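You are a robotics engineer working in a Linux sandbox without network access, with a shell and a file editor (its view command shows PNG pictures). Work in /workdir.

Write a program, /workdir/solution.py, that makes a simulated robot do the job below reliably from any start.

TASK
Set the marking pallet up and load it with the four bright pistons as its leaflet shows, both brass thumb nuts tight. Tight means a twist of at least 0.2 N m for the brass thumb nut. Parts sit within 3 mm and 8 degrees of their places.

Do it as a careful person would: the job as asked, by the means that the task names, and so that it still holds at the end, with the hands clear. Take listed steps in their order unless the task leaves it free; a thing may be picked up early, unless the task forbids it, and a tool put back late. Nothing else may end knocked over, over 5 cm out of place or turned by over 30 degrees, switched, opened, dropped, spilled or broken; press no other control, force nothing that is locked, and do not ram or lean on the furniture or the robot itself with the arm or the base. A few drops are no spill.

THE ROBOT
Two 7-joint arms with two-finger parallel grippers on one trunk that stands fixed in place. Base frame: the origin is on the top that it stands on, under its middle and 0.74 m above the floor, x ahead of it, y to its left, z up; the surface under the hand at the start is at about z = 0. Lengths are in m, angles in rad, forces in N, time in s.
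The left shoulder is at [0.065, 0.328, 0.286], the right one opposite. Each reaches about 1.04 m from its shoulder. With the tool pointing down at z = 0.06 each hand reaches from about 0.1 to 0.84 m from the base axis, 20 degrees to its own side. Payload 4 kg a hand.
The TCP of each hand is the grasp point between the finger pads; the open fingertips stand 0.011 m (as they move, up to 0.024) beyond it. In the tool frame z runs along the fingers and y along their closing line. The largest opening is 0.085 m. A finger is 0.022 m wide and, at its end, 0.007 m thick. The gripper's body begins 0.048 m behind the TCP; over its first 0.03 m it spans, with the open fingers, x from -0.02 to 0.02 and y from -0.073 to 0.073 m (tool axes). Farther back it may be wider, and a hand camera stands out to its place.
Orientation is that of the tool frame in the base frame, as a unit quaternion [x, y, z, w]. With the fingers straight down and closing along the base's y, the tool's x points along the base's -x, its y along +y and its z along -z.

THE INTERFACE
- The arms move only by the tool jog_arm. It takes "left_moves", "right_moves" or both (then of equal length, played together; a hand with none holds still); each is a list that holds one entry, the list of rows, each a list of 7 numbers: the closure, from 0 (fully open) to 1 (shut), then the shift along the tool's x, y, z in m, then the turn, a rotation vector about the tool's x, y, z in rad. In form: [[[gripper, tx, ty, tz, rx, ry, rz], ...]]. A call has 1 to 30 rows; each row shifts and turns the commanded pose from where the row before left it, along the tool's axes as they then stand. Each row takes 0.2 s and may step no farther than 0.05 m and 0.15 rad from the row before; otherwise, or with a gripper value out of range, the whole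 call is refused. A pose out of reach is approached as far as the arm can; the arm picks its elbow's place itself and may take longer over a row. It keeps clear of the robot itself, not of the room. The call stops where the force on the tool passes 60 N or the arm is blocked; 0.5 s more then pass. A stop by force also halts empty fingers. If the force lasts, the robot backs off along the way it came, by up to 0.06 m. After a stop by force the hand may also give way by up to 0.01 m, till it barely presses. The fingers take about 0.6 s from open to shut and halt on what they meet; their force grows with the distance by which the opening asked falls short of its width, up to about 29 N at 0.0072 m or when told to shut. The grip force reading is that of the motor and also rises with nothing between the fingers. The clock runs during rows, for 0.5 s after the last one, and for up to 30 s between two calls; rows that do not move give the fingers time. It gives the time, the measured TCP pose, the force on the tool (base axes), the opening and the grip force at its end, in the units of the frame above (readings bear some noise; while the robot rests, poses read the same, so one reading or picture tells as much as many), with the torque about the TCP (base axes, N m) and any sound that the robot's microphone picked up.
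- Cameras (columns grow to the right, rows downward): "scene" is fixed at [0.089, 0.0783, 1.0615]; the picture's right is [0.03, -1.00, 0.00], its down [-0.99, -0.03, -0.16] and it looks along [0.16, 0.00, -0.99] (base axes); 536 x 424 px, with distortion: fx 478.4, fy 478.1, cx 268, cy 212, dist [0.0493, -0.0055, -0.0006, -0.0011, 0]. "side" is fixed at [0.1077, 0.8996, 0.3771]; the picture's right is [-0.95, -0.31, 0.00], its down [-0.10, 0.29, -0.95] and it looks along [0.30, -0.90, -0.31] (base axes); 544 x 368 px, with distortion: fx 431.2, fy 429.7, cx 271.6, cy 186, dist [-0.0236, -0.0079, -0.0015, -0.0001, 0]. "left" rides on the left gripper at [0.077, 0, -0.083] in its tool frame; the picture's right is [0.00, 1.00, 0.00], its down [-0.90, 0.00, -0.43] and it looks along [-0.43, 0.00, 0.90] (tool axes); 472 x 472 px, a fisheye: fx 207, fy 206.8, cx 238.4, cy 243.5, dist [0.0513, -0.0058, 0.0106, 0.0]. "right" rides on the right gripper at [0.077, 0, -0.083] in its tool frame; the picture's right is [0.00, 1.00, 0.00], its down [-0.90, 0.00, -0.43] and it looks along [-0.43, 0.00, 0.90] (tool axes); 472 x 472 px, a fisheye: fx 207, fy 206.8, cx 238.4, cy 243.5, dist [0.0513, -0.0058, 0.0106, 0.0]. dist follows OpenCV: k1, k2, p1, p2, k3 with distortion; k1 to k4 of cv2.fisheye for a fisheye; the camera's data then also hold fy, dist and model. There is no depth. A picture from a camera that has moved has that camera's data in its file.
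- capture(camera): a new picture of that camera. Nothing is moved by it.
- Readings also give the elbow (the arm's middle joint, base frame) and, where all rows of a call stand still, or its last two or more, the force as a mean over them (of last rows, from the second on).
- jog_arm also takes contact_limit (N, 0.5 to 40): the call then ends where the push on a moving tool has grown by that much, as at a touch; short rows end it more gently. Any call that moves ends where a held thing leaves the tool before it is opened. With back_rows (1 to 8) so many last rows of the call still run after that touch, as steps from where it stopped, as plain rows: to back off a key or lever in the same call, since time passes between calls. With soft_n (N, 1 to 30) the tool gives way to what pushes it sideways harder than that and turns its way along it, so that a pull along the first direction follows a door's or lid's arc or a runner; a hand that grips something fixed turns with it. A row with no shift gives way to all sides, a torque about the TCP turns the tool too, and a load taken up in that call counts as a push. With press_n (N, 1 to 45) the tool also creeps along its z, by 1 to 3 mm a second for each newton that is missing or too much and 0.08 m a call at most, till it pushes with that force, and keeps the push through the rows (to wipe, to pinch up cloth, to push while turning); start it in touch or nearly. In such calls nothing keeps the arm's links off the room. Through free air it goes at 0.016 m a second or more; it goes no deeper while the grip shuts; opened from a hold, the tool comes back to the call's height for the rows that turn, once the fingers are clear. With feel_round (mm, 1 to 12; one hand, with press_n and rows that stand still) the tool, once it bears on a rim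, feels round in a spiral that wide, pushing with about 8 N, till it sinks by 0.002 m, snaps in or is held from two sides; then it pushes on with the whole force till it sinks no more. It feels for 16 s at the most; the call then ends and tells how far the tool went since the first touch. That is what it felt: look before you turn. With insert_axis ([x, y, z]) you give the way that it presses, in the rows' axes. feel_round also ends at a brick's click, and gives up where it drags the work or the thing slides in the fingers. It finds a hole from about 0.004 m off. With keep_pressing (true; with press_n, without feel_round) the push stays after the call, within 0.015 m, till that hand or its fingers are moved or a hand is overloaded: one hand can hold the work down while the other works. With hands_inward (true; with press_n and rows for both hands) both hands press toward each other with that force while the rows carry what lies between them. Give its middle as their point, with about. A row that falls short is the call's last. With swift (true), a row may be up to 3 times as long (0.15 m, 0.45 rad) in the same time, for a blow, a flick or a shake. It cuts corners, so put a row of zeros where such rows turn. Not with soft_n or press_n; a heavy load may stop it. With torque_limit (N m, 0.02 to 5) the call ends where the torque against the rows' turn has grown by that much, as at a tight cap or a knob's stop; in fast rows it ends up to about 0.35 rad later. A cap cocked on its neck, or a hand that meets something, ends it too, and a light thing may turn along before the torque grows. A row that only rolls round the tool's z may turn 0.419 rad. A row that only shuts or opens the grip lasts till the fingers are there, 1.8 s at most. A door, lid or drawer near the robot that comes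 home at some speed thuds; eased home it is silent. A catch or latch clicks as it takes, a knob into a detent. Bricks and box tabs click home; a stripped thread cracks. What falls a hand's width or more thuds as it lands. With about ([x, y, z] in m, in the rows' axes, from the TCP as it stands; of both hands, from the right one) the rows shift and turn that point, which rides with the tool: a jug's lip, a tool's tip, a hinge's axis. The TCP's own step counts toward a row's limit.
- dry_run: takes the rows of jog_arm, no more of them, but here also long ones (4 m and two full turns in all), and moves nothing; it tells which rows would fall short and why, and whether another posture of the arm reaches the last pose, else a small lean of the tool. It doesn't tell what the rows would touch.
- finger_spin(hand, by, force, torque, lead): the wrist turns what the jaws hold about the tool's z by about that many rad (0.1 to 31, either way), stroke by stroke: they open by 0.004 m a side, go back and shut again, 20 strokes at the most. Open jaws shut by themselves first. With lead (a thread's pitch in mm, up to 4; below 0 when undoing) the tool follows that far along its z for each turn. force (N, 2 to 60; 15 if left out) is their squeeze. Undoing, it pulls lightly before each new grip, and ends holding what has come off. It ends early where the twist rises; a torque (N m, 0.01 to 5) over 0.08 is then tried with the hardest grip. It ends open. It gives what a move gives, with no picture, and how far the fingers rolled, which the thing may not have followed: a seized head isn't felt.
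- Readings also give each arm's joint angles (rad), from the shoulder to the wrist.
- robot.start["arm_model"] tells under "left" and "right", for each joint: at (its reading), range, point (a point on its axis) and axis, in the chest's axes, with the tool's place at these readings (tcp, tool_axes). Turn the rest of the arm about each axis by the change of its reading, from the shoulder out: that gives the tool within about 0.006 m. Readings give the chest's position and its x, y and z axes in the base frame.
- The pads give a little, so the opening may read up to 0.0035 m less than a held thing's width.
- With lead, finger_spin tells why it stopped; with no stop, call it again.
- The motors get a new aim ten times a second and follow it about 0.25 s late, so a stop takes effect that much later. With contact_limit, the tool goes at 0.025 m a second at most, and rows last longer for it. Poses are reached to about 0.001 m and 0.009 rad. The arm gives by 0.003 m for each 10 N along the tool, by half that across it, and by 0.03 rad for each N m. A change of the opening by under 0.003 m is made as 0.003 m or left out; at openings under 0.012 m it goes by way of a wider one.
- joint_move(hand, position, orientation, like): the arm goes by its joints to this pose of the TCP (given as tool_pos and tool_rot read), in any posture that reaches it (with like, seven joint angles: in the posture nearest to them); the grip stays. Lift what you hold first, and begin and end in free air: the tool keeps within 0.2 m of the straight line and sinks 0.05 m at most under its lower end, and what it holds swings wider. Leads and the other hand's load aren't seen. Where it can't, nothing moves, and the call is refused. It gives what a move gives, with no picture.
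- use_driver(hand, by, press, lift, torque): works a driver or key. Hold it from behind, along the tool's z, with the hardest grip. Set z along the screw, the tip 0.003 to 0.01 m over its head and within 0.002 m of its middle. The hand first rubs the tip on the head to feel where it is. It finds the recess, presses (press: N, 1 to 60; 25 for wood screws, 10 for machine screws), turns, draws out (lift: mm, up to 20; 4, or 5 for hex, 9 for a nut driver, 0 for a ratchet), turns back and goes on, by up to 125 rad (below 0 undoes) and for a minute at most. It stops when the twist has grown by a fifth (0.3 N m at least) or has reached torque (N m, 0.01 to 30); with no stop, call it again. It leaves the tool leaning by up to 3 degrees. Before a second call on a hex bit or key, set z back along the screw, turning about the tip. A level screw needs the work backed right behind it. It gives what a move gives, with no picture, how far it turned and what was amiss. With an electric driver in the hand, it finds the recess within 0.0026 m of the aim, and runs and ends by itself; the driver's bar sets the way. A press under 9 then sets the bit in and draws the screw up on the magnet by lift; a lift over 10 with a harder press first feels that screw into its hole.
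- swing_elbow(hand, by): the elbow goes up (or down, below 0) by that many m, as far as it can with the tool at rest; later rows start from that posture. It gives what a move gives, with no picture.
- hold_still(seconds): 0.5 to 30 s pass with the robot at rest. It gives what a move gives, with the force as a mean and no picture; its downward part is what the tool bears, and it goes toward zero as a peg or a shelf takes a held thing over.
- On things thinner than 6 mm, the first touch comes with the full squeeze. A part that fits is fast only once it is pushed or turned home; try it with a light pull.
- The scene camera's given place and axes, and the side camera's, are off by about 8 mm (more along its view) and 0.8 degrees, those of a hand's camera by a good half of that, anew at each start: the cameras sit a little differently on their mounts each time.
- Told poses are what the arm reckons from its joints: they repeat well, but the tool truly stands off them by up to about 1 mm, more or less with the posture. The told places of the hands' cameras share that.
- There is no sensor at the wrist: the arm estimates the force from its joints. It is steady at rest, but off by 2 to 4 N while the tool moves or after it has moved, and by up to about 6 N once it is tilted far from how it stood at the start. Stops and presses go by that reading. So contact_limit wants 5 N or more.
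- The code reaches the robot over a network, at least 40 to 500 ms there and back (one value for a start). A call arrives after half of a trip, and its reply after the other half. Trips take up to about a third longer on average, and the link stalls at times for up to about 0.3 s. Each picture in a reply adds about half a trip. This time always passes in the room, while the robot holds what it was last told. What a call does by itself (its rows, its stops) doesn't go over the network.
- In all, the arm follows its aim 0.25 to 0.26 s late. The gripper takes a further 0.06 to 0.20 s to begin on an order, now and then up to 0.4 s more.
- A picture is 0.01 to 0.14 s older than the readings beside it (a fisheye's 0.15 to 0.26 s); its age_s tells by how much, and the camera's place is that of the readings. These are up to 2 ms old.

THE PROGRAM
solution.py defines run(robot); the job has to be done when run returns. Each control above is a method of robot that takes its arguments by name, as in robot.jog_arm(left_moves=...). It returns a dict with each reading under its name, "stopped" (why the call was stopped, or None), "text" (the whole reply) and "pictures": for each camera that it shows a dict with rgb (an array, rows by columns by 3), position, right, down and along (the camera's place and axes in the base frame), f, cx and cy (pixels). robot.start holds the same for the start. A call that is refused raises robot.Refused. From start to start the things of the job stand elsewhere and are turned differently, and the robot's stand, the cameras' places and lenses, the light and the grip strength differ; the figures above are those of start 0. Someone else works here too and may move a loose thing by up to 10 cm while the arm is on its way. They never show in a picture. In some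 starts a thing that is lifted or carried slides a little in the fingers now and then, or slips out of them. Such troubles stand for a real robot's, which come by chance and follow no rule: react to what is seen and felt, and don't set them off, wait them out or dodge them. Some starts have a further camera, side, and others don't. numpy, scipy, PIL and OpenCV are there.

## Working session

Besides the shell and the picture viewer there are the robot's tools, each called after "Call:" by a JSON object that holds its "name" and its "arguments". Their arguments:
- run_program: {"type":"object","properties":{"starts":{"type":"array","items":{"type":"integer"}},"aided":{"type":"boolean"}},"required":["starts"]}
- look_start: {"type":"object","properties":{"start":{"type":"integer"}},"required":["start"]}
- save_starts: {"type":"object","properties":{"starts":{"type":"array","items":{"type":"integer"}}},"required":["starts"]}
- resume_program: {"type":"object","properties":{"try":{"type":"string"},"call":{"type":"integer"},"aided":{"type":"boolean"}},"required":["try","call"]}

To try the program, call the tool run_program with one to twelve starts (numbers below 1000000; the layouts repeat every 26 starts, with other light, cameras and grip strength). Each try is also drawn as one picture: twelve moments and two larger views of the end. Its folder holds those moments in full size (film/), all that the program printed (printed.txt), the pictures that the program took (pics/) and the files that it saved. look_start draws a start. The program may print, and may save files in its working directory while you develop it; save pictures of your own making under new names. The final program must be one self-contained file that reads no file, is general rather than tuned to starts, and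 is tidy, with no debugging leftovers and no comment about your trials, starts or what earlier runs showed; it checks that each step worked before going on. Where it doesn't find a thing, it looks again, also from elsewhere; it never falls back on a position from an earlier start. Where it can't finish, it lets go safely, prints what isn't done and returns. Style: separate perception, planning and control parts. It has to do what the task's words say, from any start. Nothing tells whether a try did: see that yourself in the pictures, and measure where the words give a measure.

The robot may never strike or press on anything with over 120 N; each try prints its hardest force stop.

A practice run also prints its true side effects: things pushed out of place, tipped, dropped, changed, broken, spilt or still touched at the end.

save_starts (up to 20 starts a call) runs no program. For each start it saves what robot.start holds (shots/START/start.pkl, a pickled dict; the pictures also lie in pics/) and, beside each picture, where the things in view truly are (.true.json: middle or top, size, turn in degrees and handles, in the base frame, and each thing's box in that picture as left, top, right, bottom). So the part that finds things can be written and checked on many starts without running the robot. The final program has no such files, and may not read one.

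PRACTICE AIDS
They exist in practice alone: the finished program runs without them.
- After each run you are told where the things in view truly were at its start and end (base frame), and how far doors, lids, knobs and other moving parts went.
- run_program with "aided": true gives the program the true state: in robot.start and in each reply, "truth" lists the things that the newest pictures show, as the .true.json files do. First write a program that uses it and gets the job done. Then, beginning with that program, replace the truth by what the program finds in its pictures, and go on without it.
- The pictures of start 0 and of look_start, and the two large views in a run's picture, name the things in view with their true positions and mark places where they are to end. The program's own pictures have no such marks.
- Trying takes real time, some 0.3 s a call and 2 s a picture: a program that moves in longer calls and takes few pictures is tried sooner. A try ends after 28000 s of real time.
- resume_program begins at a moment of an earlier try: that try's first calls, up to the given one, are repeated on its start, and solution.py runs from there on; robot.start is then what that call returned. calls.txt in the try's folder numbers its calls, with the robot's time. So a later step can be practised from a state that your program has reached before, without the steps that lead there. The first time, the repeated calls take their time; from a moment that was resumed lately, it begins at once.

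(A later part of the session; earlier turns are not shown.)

```bash
cd /workdir && cat src/30_parts.py src/60_space.py
```

```text
# ======================================================================================
# Models of the parts (sizes in mm; a part's origin is the middle of the face it seats on)
# ======================================================================================


class Mark:
    """A circle on a face; the named colour layer is higher inside it (sign 1) or outside (-1)."""

    def __init__(self, diameter, centre, layer="shade", sign=1, normal=Z, spacing=2.0):
        self.layer, self.sign, self.normal = layer, sign, np.asarray(normal, float)
        self.points, self.tangents = circle(
            diameter * MM / 2, np.array(centre) * MM, self.normal, spacing * MM)


class Model:
    """A thing as the cameras see it: (colour, solid) pairs, the most striking first, and marks.

    It is spotted by its first colour, unless another is named. Its bulk takes up room but has
    edges too faint to be looked for.
    """

    def __init__(self, paints, marks=(), spacing=1.5, bulk=Solid(), colour=None):
        self.paints, self.marks, self.spacing = paints, list(marks), spacing * MM
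        self.colour, self.blob = colour or paints[0][0], paints[0][1]
        painted = joined(solid for _, solid in paints)
        self.solid, self.creases = bulk + painted, painted.creases(self.spacing)
        self.hull = self.solid.hull().reshape(-1, 3)
        self.middle = self.blob.centre[0]
        self.radius = norm(self.hull - self.middle).max()
        self.blob_radius = norm(self.blob.hull() - self.middle).max()


@dataclass(eq=False)
class Kind:
    """A kind of part: how it looks and lies, where it is gripped and where it belongs."""

    name: str
    model: Model
    symmetry: int    # how many turns about its z look alike; 0 for any
    width: float     # between the fingers, which close along its y unless it is round there
    face: tuple      # where the fingers hold it: length along its x (0 if round), lowest and highest z
    goals: list      # its places, in the pallet's axes
    entry: float     # how far above its place it meets what takes it
    leans: tuple = ()            # the tilts at which it can lie, nearly upright
    falls: tuple = (90, 180)     # and fallen over
    proud: float = 0.0           # how far above its place it comes to rest when it is let down

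    @property
    def is_round(self):
        return self.face[0] == 0

    def width_in(self, hold):
        """What lies between the fingers when it sits like this in the tool's axes."""
        return self.width if self.is_round or abs(hold[1, 1]) > 0.7 else self.face[0] * MM

    def twin(self, frame, near, any_turn=False):
        """A pose turned about its own axis, as far as that makes no difference, to be near another."""
        yaw = yaw_of(inverse(frame) @ near)
        if self.symmetry and not any_turn:
            yaw -= wrap(yaw, 2 * np.pi / self.symmetry)
        return frame @ flat_pose(0, 0, 0, yaw)

    def mismatch(self, a, b, any_turn=False):
        """Distance and angle between two poses of this kind, but for its symmetry."""
        middle = pose(self.model.middle)
        return gap(self.twin(a, b, any_turn) @ middle, b @ middle)


PALLET_TOP, KIT_TOP = 0.018, 0.020
SEATS = {"blue": [(-40, -40), (40, 40)], "red": [(40, -40), (-40, 40)]}
PIN_HOLES = [(x, y) for y in (-82, 82) for x in (-40, 40)]
STUDS = [(-88, 0), (88, 0)]
SOCKET = (86, -84)
STUD_HEIGHT, TAB_HEIGHT, CROWN_HEIGHT, SLEEVE_HEIGHT, MASK_HEIGHT = 72, 6, 52, 52.5, 3
TAB_HOLE = (0, -42, TAB_HEIGHT - 0.2)
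THREAD_PITCH, TIGHT = 1.25, 0.2


def places(points, height):
    """Upright poses on the pallet, each with its -y toward the pallet's nearer long side."""
    return [flat_pose(x * MM, y * MM, height * MM, np.pi if y > 0 else 0.0) for x, y in points]


def socket(x, y):
    return "shade", block((x - 15.3, x + 15.3), (y - 6.35, y + 6.35), (0, 11.7))


def kit_model():
    pegs = joined(rod(8, (0, 20), x, -74.9) for x in (24.3, 72.3)) + joined(rod(8, (0, 12), x, -122.5) for x in (16, 72))
    return Model([("paper", block((-98, 98), (-145, 145), (-20, 0))), socket(-55.6, -95)], spacing=8, bulk=pegs)


def pallet_model():
    marks = [Mark(6.4, (x, y, 0)) for x, y in PIN_HOLES]
    for colour, hole in (("blue", 14.4), ("red", 11.4)):
        for x, y in SEATS[colour]:
            marks += [Mark(37.6, (x, y, 0.4), colour, spacing=3), Mark(hole, (x, y, 0), spacing=3),
                      Mark(24.1, (x, y, 0.4), colour, -1, spacing=3)]
    return Model([("grey", block((-106, 106), (-100.2, 100.2), (-0.1, 0))), socket(*SOCKET),
                  (None, joined(rod(7.8, (0, STUD_HEIGHT - 1.3), x, y) for x, y in STUDS))], marks, 4,
                 bulk=block((-106, 106), (-100.2, 100.2), (-18, -0.1)))


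def spigot(colour, disc, height, step, blade, width, stub):
    body = (rod(disc, (0, height - 0.2)) + rod(step, (height - 0.2, height + 4.8))
            + block((-blade / 2, blade / 2), (-width / 2, width / 2), (height + 4.8, height + 17.9))
            + block((-8.75, 8.75), (-50.8, -15), (0, TAB_HEIGHT - 0.2)))
    model = Model([(colour, body), (None, rod(stub, (-10, 0)))], [Mark(6.4, TAB_HOLE, None)])
    return Kind(colour + " spigot", model, 1, (width + 0.3) * MM, (blade, height + 6.8, height + 17),
                places(SEATS[colour], 0), 0.010, leans=(13, 24, 35), falls=(60, 100, 160, 180))


def piston(name, colour, diameter, height):
    scale = diameter / 52
    marks = [Mark(27.5 * scale, (0, 0, height), None)]
    marks += [Mark(14 * scale, (0, side * 24 * scale, 19.5 * scale), normal=side * Y) for side in (-1, 1)]
    model = Model([("grey", rod(diameter - 0.55, (height - 0.1, height))),
                   (None, rod(diameter - 0.55, (0, height - 0.1)))], marks)
    return Kind(name + " piston", model, 2, diameter * MM, (0, height - 17, height - 1),
                places(SEATS[colour], CROWN_HEIGHT - height), 0.018)


def mask_plate():
    holes = [(44, SEATS["blue"]), (36, SEATS["red"]), (9, STUDS)]
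    marks = [Mark(size, (x, y, MASK_HEIGHT), "slate", -1, spacing=3) for size, spots in holes for x, y in spots]
    model = Model([("yellow", block((-20, 20), (-5.8, 5.8), (MASK_HEIGHT, 25))),
                   ("slate", block((-102, 102), (-72, 72), (0, MASK_HEIGHT)))], marks, 3)
    return Kind("mask plate", model, 2, 0.012, (40, 7, 24), places([(0, 0)], SLEEVE_HEIGHT),
                (STUD_HEIGHT - SLEEVE_HEIGHT) * MM, leans=(8, 18), falls=())


PALLET, KIT = pallet_model(), kit_model()
LEAFLET_SLOPE = pose(matrix=turn(Y, math.radians(32)))
LEAFLET = Model([("paper", block((0, 3), (-210, 210), (0, 312)).moved(LEAFLET_SLOPE))], spacing=10)
LEAFLET_STAND = block((0, 160), (-213, 213), (0, 312)).moved(LEAFLET_SLOPE)

BLUE_SPIGOT = spigot("blue", 52.9, 6, 44.3, 30, 14.5, 14)
RED_SPIGOT = spigot("red", 44.7, 13, 37.4, 24.7, 12.1, 11)
PIN = Kind("index pin", Model([("yellow", rod(13.7, (0.2, 15.8))),
                               (None, rod(5.6, (-15, 0.2)) + rod(3, (-16, -15)))], spacing=1.0),
           0, 0.014, (0, 4, 15.5), places(PIN_HOLES, TAB_HEIGHT), 0.016, falls=(70, 90, 180))
WIDE_PISTON = piston("wide", "blue", 52, 46)
NARROW_PISTON = piston("narrow", "red", 44, 39)
KEY = Kind("key", Model([("green", block((-11.7, 11.7), (-3, 3), (0, 39.5)))]),
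           2, 0.006, (23.4, 22, 37), places([SOCKET], 0), 0.012, falls=(90,))
SLEEVE = Kind("spacer sleeve",
              Model([("slate", rod(17.6, (0, SLEEVE_HEIGHT)))], [Mark(8.9, (0, 0, SLEEVE_HEIGHT))], colour="dark"),
              0, 0.0174, (0, 33, 52), places(STUDS, 0), STUD_HEIGHT * MM, falls=(90,))
MASK = mask_plate()
NUT = Kind("thumb nut", Model([("yellow", rod(26.4, (6.3, 17))), (None, rod(14, (0, 6.3)))],
                              [Mark(8, (0, 0, 17)), Mark(8, (0, 0, 0), normal=-Z)]),
           0, 0.0264, (0, 7, 16.5), places(STUDS, SLEEVE_HEIGHT + MASK_HEIGHT),
           (STUD_HEIGHT - SLEEVE_HEIGHT - MASK_HEIGHT) * MM, falls=(45, 90, 180), proud=0.007)
SPIGOTS, PISTONS = (BLUE_SPIGOT, RED_SPIGOT), (WIDE_PISTON, NARROW_PISTON)
STEPS = (BLUE_SPIGOT, RED_SPIGOT, PIN, WIDE_PISTON, NARROW_PISTON, KEY, SLEEVE, MASK, NUT)
# ======================================================================================
# Planning: free space, postures and routes
# ======================================================================================

SWIVELS = np.radians([0, -15, 15, -30, 30, -50, 50, -75, 75])
LEVERS = np.array([0.7, 0.7, 0.45, 0.55, 0.25, 0.33, 0.1])
LINK_RADII = np.array([0.066] * 4 + [0.06] * 5 + [0.05] * 2)
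RAISED = np.array([0, 0.1, 0, 1.15, 0, 1.75, 0])
ROUTE_MARGIN, SIGHT = 0.014, 0.03


@functools.lru_cache(maxsize=None)
def hand_balls(opening, grain):
    """The hand as balls, from the fingertips back; a fine grain also marks the tips' corners."""
    hand = hand_solid(opening)
    corners = [(x * PAD_WIDTH / 2, y * (opening / 2 + out), fingertip(opening), 0)
               for x in (-1, 1) for y in (-1, 1) for out in (0, 0.007)]
    body = np.vstack([hand.balls(grain), camera_mounts().balls(0.014), corners])
    return body[np.argsort(-body[:, 2])]


def travel(a, b):
    """About how far the arm's farthest points go between two postures."""
    return norm((a - b) * LEVERS)


class Space:
    """What one arm has to keep clear of, and the postures and routes that do."""

    def __init__(self, chain, solid):
        self.chain, self.solid = chain, solid

    def hand_room(self, tools, body):
        """The clearance of balls that ride on the tool, for each of its poses."""
        room = np.full(tools.shape[:-2], SIGHT)
        for chunk in np.array_split(body, -(-len(body) // 48)):
            points = apply(tools, chunk[:, :3])
            near = self.solid.around(points, chunk[:, 3].max() + SIGHT)
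            room = np.minimum(room, (near.distance(points) - chunk[:, 3]).min(axis=-1))
        return room

    def arm_room(self, q, body):
        """The clearance of the links from the room, and of the hand from the upper arm."""
        shoulder, elbow, wrist, tool = (v[..., None, :] if v.shape[-1] == 3 else v for v in self.chain.joints(q))
        back = apply(tool, [-0.17 * Z])
        points = np.concatenate([a + np.array(shares)[:, None] * (b - a) for a, b, shares in (
            (shoulder, elbow, (0.45, 0.63, 0.82, 1)), (elbow, wrist, (0.2, 0.4, 0.6, 0.8, 1)),
            (wrist, back, (0.5, 1)))], axis=-2)
        room = (self.solid.around(points, 0.1).distance(points) - LINK_RADII).min(axis=-1)
        hand, upper = apply(tool, body[:, :3]) - shoulder, elbow - shoulder
        share = np.clip(np.sum(hand * upper, axis=-1) / self.chain.upper ** 2, 0, 1)
        own = norm(hand - share[..., None] * upper) - body[:, 3] - LINK_RADII[0]
        return np.minimum(room, own.min(axis=-1))

    def room(self, q, body):
        return np.minimum(self.arm_room(q, body), self.hand_room(self.chain.tool(q), body))

    def postures(self, tools, *onward):
        """For each pose the easiest posture and its cost, and those at poses that follow from it."""
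        body = hand_balls(0.04, 0.02)
        found = np.zeros((1 + len(onward), len(tools), 7))
        costs = np.full(len(tools), np.inf)
        reach = norm(tools[:, :3, 3] - self.chain.hand * tools[:, :3, 2] - self.chain.shoulder)
        possible = (reach > 0.235) & (reach < self.chain.upper + self.chain.fore - 0.004)
        for swivel in SWIVELS:
            todo = np.nonzero(possible & (costs > swivel ** 2 + 0.25))[0]
            if not len(todo):
                break
            q, good = self.chain.solve(tools[todo], swivel)
            chain = [q]
            for goals in onward:
                there, miss = self.chain.refine(q, goals[todo], 4)
                good &= (miss < MM) & (np.abs(there - q).max(axis=-1) < 1.0)
                chain.append(there)
            chain = np.array(chain)
            slack = self.chain.slack(chain).min(axis=0)
            room = self.arm_room(chain, body).min(axis=0)
            cost = (swivel ** 2 + np.sum(ramp(slack, 0.25, 0.0) ** 2, axis=-1)
                    + ramp(chain[..., 3].min(axis=0), 0.6, 0.1) + ramp(room, SIGHT, 0.0))
            better = good & (slack.min(axis=-1) > 0.04) & (room > 0.004) & (cost < costs[todo])
            costs[todo[better]], found[:, todo[better]] = cost[better], chain[:, better]
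        return costs, *found

    def route(self, start, goal, body):
        """Postures between which straight moves of the joints are free, or None."""
        ends = np.array([start, goal])
        end_room = self.room(ends, body)

        def is_free(q):
            away = np.stack([travel(q, end) for end in ends], axis=-1)
            return self.room(q, body) > np.minimum(ROUTE_MARGIN, (end_room - 2 * MM + 0.05 * away).min(axis=-1))

        nodes, verdicts = ends, {}
        for vias in self.detours(ends):
            vias = vias[(self.chain.slack(vias).min(axis=-1) > 0.05) & is_free(vias)]
            nodes = np.vstack([nodes, vias[:40]])
            lengths = travel(nodes[:, None], nodes) + 0.05
            for edge, free in verdicts.items():
                lengths[edge] = lengths[edge[::-1]] = lengths[edge] if free else np.inf
            for _ in range(80):
                reached, previous = dijkstra(lengths, indices=1, return_predecessors=True)
                if np.isinf(reached[0]):
                    break
                path = [0]
                while path[-1] != 1:
                    path.append(int(previous[path[-1]]))
                for edge in zip(path, path[1:]):
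                    if edge not in verdicts:
                        a, b = nodes[list(edge)]
                        steps = np.linspace(a, b, 3 + int(np.abs(a - b) @ LEVERS / 0.025))
                        verdicts[edge] = verdicts[edge[::-1]] = is_free(steps).all()
                    if not verdicts[edge]:
                        lengths[edge] = lengths[edge[::-1]] = np.inf
                        break
                else:
                    return nodes[path[1:]]
        return None

    def detours(self, ends):
        """Ever wilder postures to pass through: the straight way lifted, then drawn in, then any."""
        line = np.linspace(*ends, 5)
        tools = self.chain.tool(line)
        yield np.vstack([self.chain.refine(line, shifted(tools, lift * Z))[0] for lift in (0.03, 0.07, 0.13, 0.22)])
        yield np.vstack([line + share * (RAISED - line) * [0, 1, 1, 1, 1, 1, 0] for share in (0.4, 0.7, 1)])
        chance = np.random.default_rng(0)
        for spread in (0.25, 0.5, 0.8, 1.1):
            yield ends[0] + chance.random((120, 1)) * (ends[1] - ends[0]) + chance.normal(0, spread, (120, 7))
```

```bash
cd /workdir && cat src/65_planner.py src/70_arm.py
```

```text
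# ======================================================================================
# Planning: grasps and viewpoints
# ======================================================================================

YAWS = np.radians(np.arange(0, 360, 15))
PITCHES = (0, 8, 15, 22, 30, 40, 50, 60, 72, 90, 120, 150)
CARRY_HEIGHT, HOVER = 0.12, 0.07
PLAY, LEAST_ROOM = 0.009, 0.0012


def lean_cost(angle):
    return 0.5 * (angle / math.radians(25)) ** 2


def pad_fits(kind, length, width, pitch):
    """Costs and poses, closing along y, in which the pads cover a good part of a face."""
    low, high = np.array(kind.face[1:]) * MM
    across = np.linspace(-1, 1, 9) * min(length / 2, 0.45 * PAD_WIDTH)
    face, below = (np.stack(np.broadcast_arrays(across[:, None], 0, heights), axis=-1).reshape(-1, 3)
                   for heights in (np.linspace(low, high, 12), low - np.linspace(0.6, 8, 6) * MM))
    tip, matrix, options = fingertip(width), turn(Y, math.radians(pitch)) @ TOOL_DOWN, []
    for aside, depth in itertools.product((0, -3.5, 3.5, -7, 7), np.arange(0, 14, 0.5)):
        grasp = pose((low + high) / 2 * Z - matrix @ [aside * MM, 0, tip - depth * MM], matrix)
        on_face, too_low = ((np.abs(p[:, 0]) < PAD_WIDTH / 2) & (p[:, 2] < tip)
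                            for p in (apply(inverse(grasp), points) for points in (face, below)))
        if on_face.mean() > 0.42 and (abs(pitch) >= 90 or not too_low.any()):
            options.append((2.5 * (1 - on_face.mean()) + 0.012 * aside ** 2 - 0.002 * depth, aside, depth, grasp))
    chosen = []
    for option in sorted(options, key=lambda o: o[0]):
        if all(option[1] != other[1] or abs(option[2] - other[2]) > 1.9 for other in chosen):
            chosen.append(option)
    return [(cost, grasp) for cost, _, _, grasp in chosen]


@functools.lru_cache(maxsize=None)
def grasps_of(kind):
    """Costs and poses of the tool in a part's axes; a flat handle can also be held by its ends."""
    length, own, found = kind.face[0] * MM, Space(None, kind.model.solid), []
    sides = [(0.0, length, kind.width, 0.0)] + [(np.pi / 2, kind.width, length, 3.0)] * (length > 0)
    for (yaw, along, width, extra), pitch in itertools.product(sides, {s * p for p in PITCHES for s in (-1, 1)}):
        for cost, grasp in pad_fits(kind, along, width, pitch):
            grasp = flat_pose(0, 0, 0, yaw) @ grasp
            if own.hand_room(grasp, hand_balls(width + PLAY, 0)) > LEAST_ROOM:
                found.append((cost + extra, grasp))
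    return found


def approaches(part):
    """Turns of a grasp about the part's axis, skews that the fingers take out as they shut, and costs."""
    kind, frame = part.kind, part.frame
    yaws, rolls = YAWS if kind.is_round else YAWS[::12], [0.0]
    if kind.is_round and 0.2 < tilt_of(frame) < 2.9:
        yaws = yaws + math.atan2(frame[2, 1], frame[2, 0])
    elif not kind.symmetry:
        yaws = yaws - yaw_of(frame)
    elif kind.leans and kind.falls and apply(frame, kind.model.hull)[:, 2].min() < 5 * MM:
        rolls = np.radians([0, -7, 7, -14, 14])
    yaws, rolls = (v.ravel() for v in np.meshgrid(yaws, rolls))
    pivot = pose(np.mean(kind.face[1:]) * MM * Z)
    bore_hidden = np.abs(np.cos(yaws)) * (kind.is_round and kind.symmetry > 0)
    return (pose(matrix=turn(Z, yaws)), pivot @ pose(matrix=turn(X, rolls)) @ inverse(pivot),
            1.5 * bore_hidden + 50 * rolls ** 2)


def squared(kind, hold):
    """How a part sits in the tool's axes once the pads have turned and centred it."""
    across = hold[1, :3] * ([1, 1, 0] if kind.is_round else Y if abs(hold[1, 1]) > 0.7 else X)
    centre = apply(hold, np.mean(kind.face[1:]) * MM * Z)
    return shifted(turned(hold, swing(hold[:3, :3] @ unit(across), Y), centre), -centre[1] * Y)


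def aversion(tools, shunned):
    """The cost of poses that are much like some that did not work."""
    costs = np.zeros(len(tools))
    for tool in shunned:
        alike = np.sum(tools[:, :3, :3] * tool[:3, :3], axis=(1, 2)) > 1 + 2 * math.cos(0.4)
        costs += 5.0 * (alike & (norm(tools[:, :3, 3] - tool[:3, 3]) < 0.02))
    return costs


def shallowness(part, tools):
    """The cost of pads that hardly reach below the middle of a round part that lies on its side."""
    kind = part.kind
    if not kind.is_round or abs(part.frame[2, 2]) > 0.7:
        return 0.0
    corners = apply(tools, [(side * PAD_WIDTH / 2, 0, fingertip(kind.width)) for side in (-1, 1)])
    middle = apply(part.frame, kind.model.hull)[:, 2].min() + kind.width / 2
    return 8 * ramp(middle - corners[..., 2].min(axis=-1), 0.003, 0.0005)


def least_lift(kind):
    return max(kind.entry + 0.008, 0.03)


def carry_lift(kind, frame):
    """How far a part in this pose has to rise to be carried."""
    return max(CARRY_HEIGHT - apply(frame, kind.model.hull)[:, 2].min(), 0.04)


@dataclass
class Target:
    """Poses that all put a part at one of its places, or on the bench with the cost of going on from there."""

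    frames: np.ndarray
    goal: np.ndarray = None
    cost: float = 0.0

    def tools(self, kind, holds):
        """The tool's poses for each hold; where a round part's turn doesn't matter, it isn't heeded."""
        if kind.is_round and (self.goal is None or not kind.symmetry):
            holds = holds @ pose(matrix=turn(Z, -np.arctan2(holds[:, 1, 0], holds[:, 1, 1])))
        return self.frames @ inverse(holds)[:, None]


def place_target(kind, pallet, goal):
    yaws = np.arange(kind.symmetry) * 2 * np.pi / kind.symmetry if kind.symmetry else YAWS
    return Target(pallet @ goal @ pose(matrix=turn(Z, yaws)), goal)


def bench_targets(kind, spots, lying):
    """The different ways of putting a part at some spots of the bench, upright or on its side."""
    tipped = turn(Y if kind.is_round else X, lying * np.pi / 2)
    if kind.is_round and not lying:
        ways = [turn(Z, YAWS)]
    else:
        twins = turn(Z, YAWS[::12] if kind.symmetry != 1 else YAWS[:1])
        ways = [turn(Z, yaw) @ tipped @ twins for yaw in YAWS[:24 if lying else 24 // kind.symmetry:3]]
    height = -(kind.model.hull @ tipped[2]).min()
    return [Target(pose(spot + height * Z - turns @ kind.model.middle * [1, 1, 0], turns))
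            for spot in spots for turns in ways]


@dataclass
class Station:
    """A pose of the tool at a part, the posture from which it gets there, and the part in the tool's axes."""

    tool: np.ndarray
    entry: np.ndarray
    cost: float
    target: Target
    hold: np.ndarray


class Planner:
    """Chooses how one arm takes, puts and views things."""

    def __init__(self, chain, solid, posture):
        self.space, self.posture = Space(chain, solid), posture

    def stations(self, width, tools, entries, *onward):
        """Costs of working at these poses, and the postures at their entries."""
        costs, postures = np.full(len(tools), np.inf), np.zeros((len(tools), 7))
        body, leans = hand_balls(width + PLAY, 0), np.pi - tilt_of(tools)
        todo = np.nonzero((apply(tools, body[body[:, 3] > 0.01, :3])[..., 2].min(axis=-1) > 0.01) & (leans < 1.4))[0]
        room = self.space.hand_room(tools[todo], body) if len(todo) else np.zeros(0)
        todo, room = todo[room > LEAST_ROOM], room[room > LEAST_ROOM]
        if len(todo):
            cost, _, postures[todo], *_ = self.space.postures(*(poses[todo] for poses in (tools, entries, *onward)))
            todo, room, cost = (values[np.isfinite(cost)] for values in (todo, room, cost))
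        if len(todo):
            ends = np.array([poses[todo] for poses in (entries, *onward)])
            free = self.space.hand_room(ends, hand_balls(width + PLAY, 0.012)).min(axis=0)
            for share in (0.15, 0.35, 0.65):
                room = np.minimum(room, self.space.hand_room(ends + (1 - share) * (tools[todo] - ends), body).min(axis=0))
            cost += lean_cost(leans[todo]) + ramp(room, 0.008, 0) + ramp(free, SIGHT, 0)
            costs[todo] = np.where((free > 0) & (room > LEAST_ROOM), cost, np.inf)
        return costs, postures

    def drops(self, kind, holds, targets):
        """For each hold and each pose of some targets: the cost, the tool's pose, the entry and the target."""
        tools = np.concatenate([target.tools(kind, holds) for target in targets], axis=1)
        owners = [target for target in targets for _ in target.frames]
        lifts = np.concatenate([[carry_lift(kind, t.frames[0]) * Z] * len(t.frames) for t in targets])
        costs, postures = self.stations(kind.width_in(holds[0]), tools.reshape(-1, 4, 4),
                                        shifted(tools, lifts).reshape(-1, 4, 4))
        costs = costs.reshape(tools.shape[:2]) + [target.cost for target in owners]
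        return costs, tools, postures.reshape(*costs.shape, 7), owners

    def placing(self, kind, hold, targets, shunned=()):
        """The best way to put a part, held in this pose of the tool's axes, at one of some targets."""
        (costs,), (tools,), (postures,), owners = self.drops(kind, hold[None], targets)
        costs += 0.5 * travel(postures, self.posture) + aversion(tools, shunned)
        i = np.argmin(costs)
        return Station(tools[i], postures[i], costs[i], owners[i], hold) if np.isfinite(costs[i]) else None

    def grasps_for(self, kind, targets):
        """Some of the best grasps of each pitch with which a part can be put at one of its places."""
        spins = pose(matrix=turn(Z, YAWS[:1] if not kind.symmetry else YAWS[:12] if kind.is_round else YAWS[::12]))
        found = {}
        for cost, grasp in sorted(grasps_of(kind), key=lambda option: option[0]):
            alike = found.setdefault(tuple(grasp[:3, 2].round(2)), [])
            if len(alike) < 2 and np.isfinite(self.drops(kind, inverse(spins @ grasp), targets)[0]).any():
                alike.append((cost, grasp))
        return sum(found.values(), [])

    def picking(self, part, targets, grasps, shunned=(), limit=np.inf):
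        """The best way to take a part so that it can then be put at one of some targets."""
        kind, best = part.kind, None
        spins, skews, extra = approaches(part)
        tilts = tilt_of(np.array([part.frame] + [target.frames[0] for target in targets]))
        options = []
        for cost, grasp in grasps:
            leaning = lean_cost(np.pi - tilt_of(grasp) - tilts)
            options.append((cost + leaning[0] + leaning[1:] + [t.cost + 0.3 for t in targets], cost, grasp))
        for least, grasp_cost, grasp in sorted(options, key=lambda option: option[0].min()):
            hopeful = [target for target, cost in zip(targets, least) if cost < limit]
            if not hopeful:
                continue
            tools = part.frame @ skews @ spins @ grasp
            costs, postures = self.stations(kind.width_in(inverse(grasp)), tools, tools @ pose(-HOVER * Z),
                                            shifted(tools, least_lift(kind) * Z))
            costs += grasp_cost + extra + 0.3 * travel(postures, self.posture) + 3 * tools[:, 2, 1] ** 2
            costs += aversion(tools, shunned) + shallowness(part, tools)
            usable = [i for i in np.argsort(costs)[:48 // len(hopeful[0].frames)] if costs[i] < limit]
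            if usable:
                holds = inverse(spins[usable] @ grasp)
                totals, _, ends, owners = self.drops(kind, holds, hopeful)
                totals += costs[usable, None] + 0.3 * travel(postures[usable, None], ends)
                i, j = np.unravel_index(np.argmin(totals), totals.shape)
                if totals[i, j] < limit:
                    limit = totals[i, j]
                    best = Station(tools[usable[i]], postures[usable[i]], limit, owners[j], holds[i])
        return best

    def spinning(self, seat):
        """The best pose from which to spin a nut down to its seat: the most upright one."""
        rim, grasp = np.mean(NUT.face[1:]) * MM * Z, min(grasps_of(NUT), key=lambda o: o[0] - tilt_of(o[1]))[1]
        for lean in np.radians([0, 2, 4, 6, 8, 11]):
            leans = turn(Z, YAWS[::3]) @ turn(X, lean) @ turn(Z, -YAWS[::3]) if lean else np.eye(3)[None]
            tools = (seat @ pose(rim) @ pose(matrix=leans[:, None] @ turn(Z, YAWS[::2])) @ pose(-rim) @ grasp).reshape(-1, 4, 4)
            costs, postures = self.stations(NUT.width, tools, shifted(tools, 0.05 * Z))
            costs += 20 * lean + travel(postures, self.posture)
            if np.isfinite(costs.min()):
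                i = np.argmin(costs)
                return Station(tools[i], postures[i], costs[i], None, inverse(tools[i]) @ seat)
        return None

    def widest_opening(self, width, tool):
        """How far the fingers can be opened round a part without meeting its neighbours."""
        for play in (0.026, 0.02, 0.014):
            if self.space.hand_room(tool, hand_balls(width + play, 0)) > 0.004:
                return width + play
        return width + PLAY

    def vantage(self, point, distance, yaw=None, pitch=0.0, bearing=(0.0, 0.0)):
        """A posture that shows a point, near a wished yaw and pitch of the tool and at a bearing in its x and y."""
        yaws, pitches, scales = (v.ravel() for v in np.meshgrid(
            YAWS, np.radians([0, -15, 15, -30, 30, -45, 45]), [1, 1.3]))
        matrices = turn(Z, yaws) @ turn(Y, pitches) @ TOOL_DOWN
        eyes = point - matrices @ unit([*np.tan(bearing), 1]) * (distance * scales)[:, None]
        tools = pose(eyes - matrices @ HAND_CAMERA, matrices)
        wishes = 6 * (pitches - pitch) ** 2 + 3 * (scales - 1) + (0 if yaw is None else 2 * wrap(yaws - yaw) ** 2)
        wishes += 20 * np.maximum(0, self.space.chain.shoulder[0] + 0.08 - tools[:, 0, 3])
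        wishes[self.space.hand_room(tools, hand_balls(FULL_OPENING, 0.014)) < ROUTE_MARGIN] = np.inf
        order = [i for i in np.argsort(wishes) if np.isfinite(wishes[i])
                 and self.space.solid.entry(eyes[i], point) > 1 - 0.07 / distance]
        for chunk in np.array_split(order, len(order) // 48 + 1):
            if len(chunk):
                costs, postures = self.space.postures(tools[chunk])
                costs += wishes[chunk] + 0.8 * travel(postures, self.posture)
                if np.isfinite(costs.min()):
                    return postures[np.argmin(costs)]
        return None


def rest_posture(chain, solid):
    """A posture that holds an arm high and out to its own side."""
    bearings = math.copysign(1, chain.shoulder[1]) * np.radians([50, 35, 65, 20, 0])
    postures = (RAISED + [(bearing, lean, 0, 0, 0, 0, 0) for lean in (0, 0.2) for bearing in bearings]) * chain.sense
    room = Space(chain, solid).room(postures, hand_balls(FULL_OPENING, 0.014))
    return postures[np.argmax(np.minimum(room, 0.025))]


def spare_spots(scene, part, chains, stand):
    """Free places on the bench, within easy reach, where a part can be stood to be gripped anew."""
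    cells = scene.ground.bare_spots()
    things = scene.obstacles(part)[1:]
    room = np.minimum(things.distance(cells + 0.01 * Z), things.distance(cells + 0.1 * Z) - 0.03)
    reach = np.min([np.abs(norm((cells - chain.shoulder)[:, :2]) - 0.45) for chain in chains], axis=0)
    girth = norm(part.kind.model.hull[:, :2]).max()
    costs = 40 * np.maximum(0, girth + 0.045 - room) + 30 * reach ** 2 + norm(cells - scene.pallet[:3, 3])
    costs += 8 * np.maximum(0, 0.25 - stand.distance(cells + 0.05 * Z))
    costs[room < girth + 0.008] = np.inf
    spots = []
    while len(spots) < 4 and np.isfinite(costs.min(initial=np.inf)):
        cell = cells[np.argmin(costs)]
        spots.append(cell)
        costs[norm(cells - cell) < 0.1] = np.inf
    return spots
# ======================================================================================
# Control: the arms
# ======================================================================================

LEG, SHORT_LEG = 1.1, 0.09


class Trouble(Exception):
    """A step did not go as planned; it may go better when tried again."""


class Arm:
    """One arm's readings and moves, and what it holds."""

    def __init__(self, rig, side, start):
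        self.rig, self.side = rig, side
        self.chain = Chain(start["arm_model"][side], start["chest position"])
        self.read(start)
        self.aim, self.closure = self.tool, 0.0
        self.mount = self.rest = self.kind = self.hold = None

    def read(self, reply):
        turn_now = Rotation.from_quat(reply[self.side + "_tool_rot"]).as_matrix()
        self.tool = pose(reply[self.side + "_tool_pos"], turn_now)
        self.posture = np.array(reply[self.side + "_joint angles"], float)
        self.force = np.array(reply[self.side + "_ft_force"], float)
        self.torque = np.array(reply[self.side + "_torque"], float)
        self.opening = float(reply[self.side + "_opening"])

    def solid(self, posture=None):
        if posture is None:
            return arm_solid(self.chain, self.posture) + (hand_solid(self.opening) + camera_mounts()).moved(self.tool)
        hand = hand_solid(FULL_OPENING) + camera_mounts()
        return arm_solid(self.chain, posture) + hand.moved(self.chain.tool(posture))

    def facing(self, point):
        """The yaw that points from this arm's base to a point."""
        return math.atan2(*(point - self.chain.shoulder)[1::-1])

    def load(self):
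        return self.kind.model.solid.moved(self.hold) if self.kind else Solid()

    def balls(self):
        return np.vstack([hand_balls(round(self.opening, 3), 0.012), self.load().balls(0.008)])

    def has_lost_load(self):
        width = self.kind.width_in(self.hold) if self.kind else 0.0
        return self.opening < min(width - 0.004, 0.6 * width + 0.01)

    def play(self, rows, **options):
        """Plays rows of shifts and turns; gives why they were stopped, if they were."""
        for first in range(0, len(rows), 30):
            moves = [[[self.closure, *map(float, row)] for row in rows[first:first + 30]]]
            reply = self.rig.call("jog_arm", **{self.side + "_moves": moves}, **options)
            if reply["stopped"] or "commanded pose" in reply["text"] or "press_n" in options:
                self.aim = self.tool
                return reply["stopped"] or "the pose was not reached"
        return None

    def jog(self, goal, step=0.03, spin=0.12, pause=0, **options):
        """Goes straight to a pose; gives why it was stopped, if it was."""
        distance, angle = gap(self.aim, goal)
        way = between(self.aim, goal, np.linspace(0, 1, 2 + int(max(distance / step, angle / spin))))
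        rows = [(*move[:3, 3], *rotvec(move[:3, :3])) for move in inverse(way[:-1]) @ way[1:]]
        start, self.aim = self.aim, goal
        stopped = self.play(rows + [np.zeros(6)] * pause, **options)
        if stopped and "row's line" in stopped and distance > MM:
            self.aim = between(start, goal, (self.tool - start)[:3, 3] @ (goal - start)[:3, 3] / distance ** 2)
        return stopped

    def rise(self, height, **options):
        stopped = self.jog(shifted(self.aim, height * Z), **options)
        if height > 0.02 and gap(self.aim, self.tool)[0] > 1.4 * MM:
            self.aim = self.tool
        return stopped

    def set_opening(self, opening):
        self.closure = float(np.clip(1 - opening / FULL_OPENING, 0, 1))
        self.play([np.zeros(6)])

    def follow(self, route):
        """Goes by the joints from posture to posture; tells whether it got there."""
        for posture in route:
            legs = 1 + int(np.abs(posture - self.posture)[:6].max() / LEG)
            if not all(self.move_joints(leg) for leg in np.linspace(self.posture, posture, legs + 1)[1:]):
                return False
        return True

    def move_joints(self, posture):
        """One straight move of the joints. If it is refused it is made in halves, and the last bit by rows."""
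        tool = self.chain.tool(posture)
        try:
            stopped = self.rig.call(
                "joint_move", hand=self.side, position=tool[:3, 3].tolist(), like=posture.tolist(),
                orientation=Rotation.from_matrix(tool[:3, :3]).as_quat().tolist())["stopped"]
            self.aim = self.tool if stopped else tool
        except Trouble:
            if travel(posture, self.posture) > SHORT_LEG:
                return self.move_joints((self.posture + posture) / 2) and self.move_joints(posture)
            stopped = self.jog(tool, step=0.01, contact_limit=12)
        elbows = self.chain.joints(np.array([posture, self.posture]))[1]
        return not stopped and norm(elbows[0] - elbows[1]) < 0.07

    def feel_for_hole(self, force, radius):
        """Presses the held part straight down and feels round till it sinks."""
        self.play([np.zeros(6)] * 2, press_n=force, feel_round=radius / MM, insert_axis=(-self.tool[2, :3]).tolist())

    def spin(self, angle, torque, pitch):
        """Screws what lies between the fingers on; tells whether it came to a stop."""
        reply = self.rig.call("finger_spin", hand=self.side, by=angle, force=15, torque=torque, lead=pitch)
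        self.aim, self.closure = self.tool, 1 - self.opening / FULL_OPENING
        return "twist" in reply["text"]

    def make_room_to_roll(self, angle):
        """Rolls the open hand back if its last joint is too near its limit to roll on by an angle."""
        if self.posture[6] + angle > self.chain.high[6] - 0.1:
            self.jog(self.aim @ flat_pose(0, 0, 0, -angle))


class Rig:
    """The robot: passes calls on, keeps the arms' readings and takes pictures."""

    def __init__(self, robot):
        self.robot = robot
        self.arms = [Arm(self, side, robot.start) for side in ("left", "right")]
        self.stand = stand_solid([arm.chain for arm in self.arms])

    def call(self, name, **arguments):
        try:
            reply = getattr(self.robot, name)(**arguments)
        except self.robot.Refused as refusal:
            raise Trouble(f"the robot refused {name}: {refusal}") from refusal
        for arm in self.arms:
            arm.read(reply)
        return reply

    def other(self, arm):
        return next(other for other in self.arms if other is not arm)

    def view(self, picture):
        body = self.stand + joined(arm.solid() for arm in self.arms)
        return View(picture, body[body.distances(np.array(picture["position"], float)) > 0.012])

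    def capture(self, camera):
        return self.view(self.robot.capture(camera=camera)["pictures"][camera])

    def look(self, arm):
        view = self.capture(arm.side)
        if arm.mount is not None:
            view.frame, view.trust = view.told @ arm.mount, 1
        return view
```

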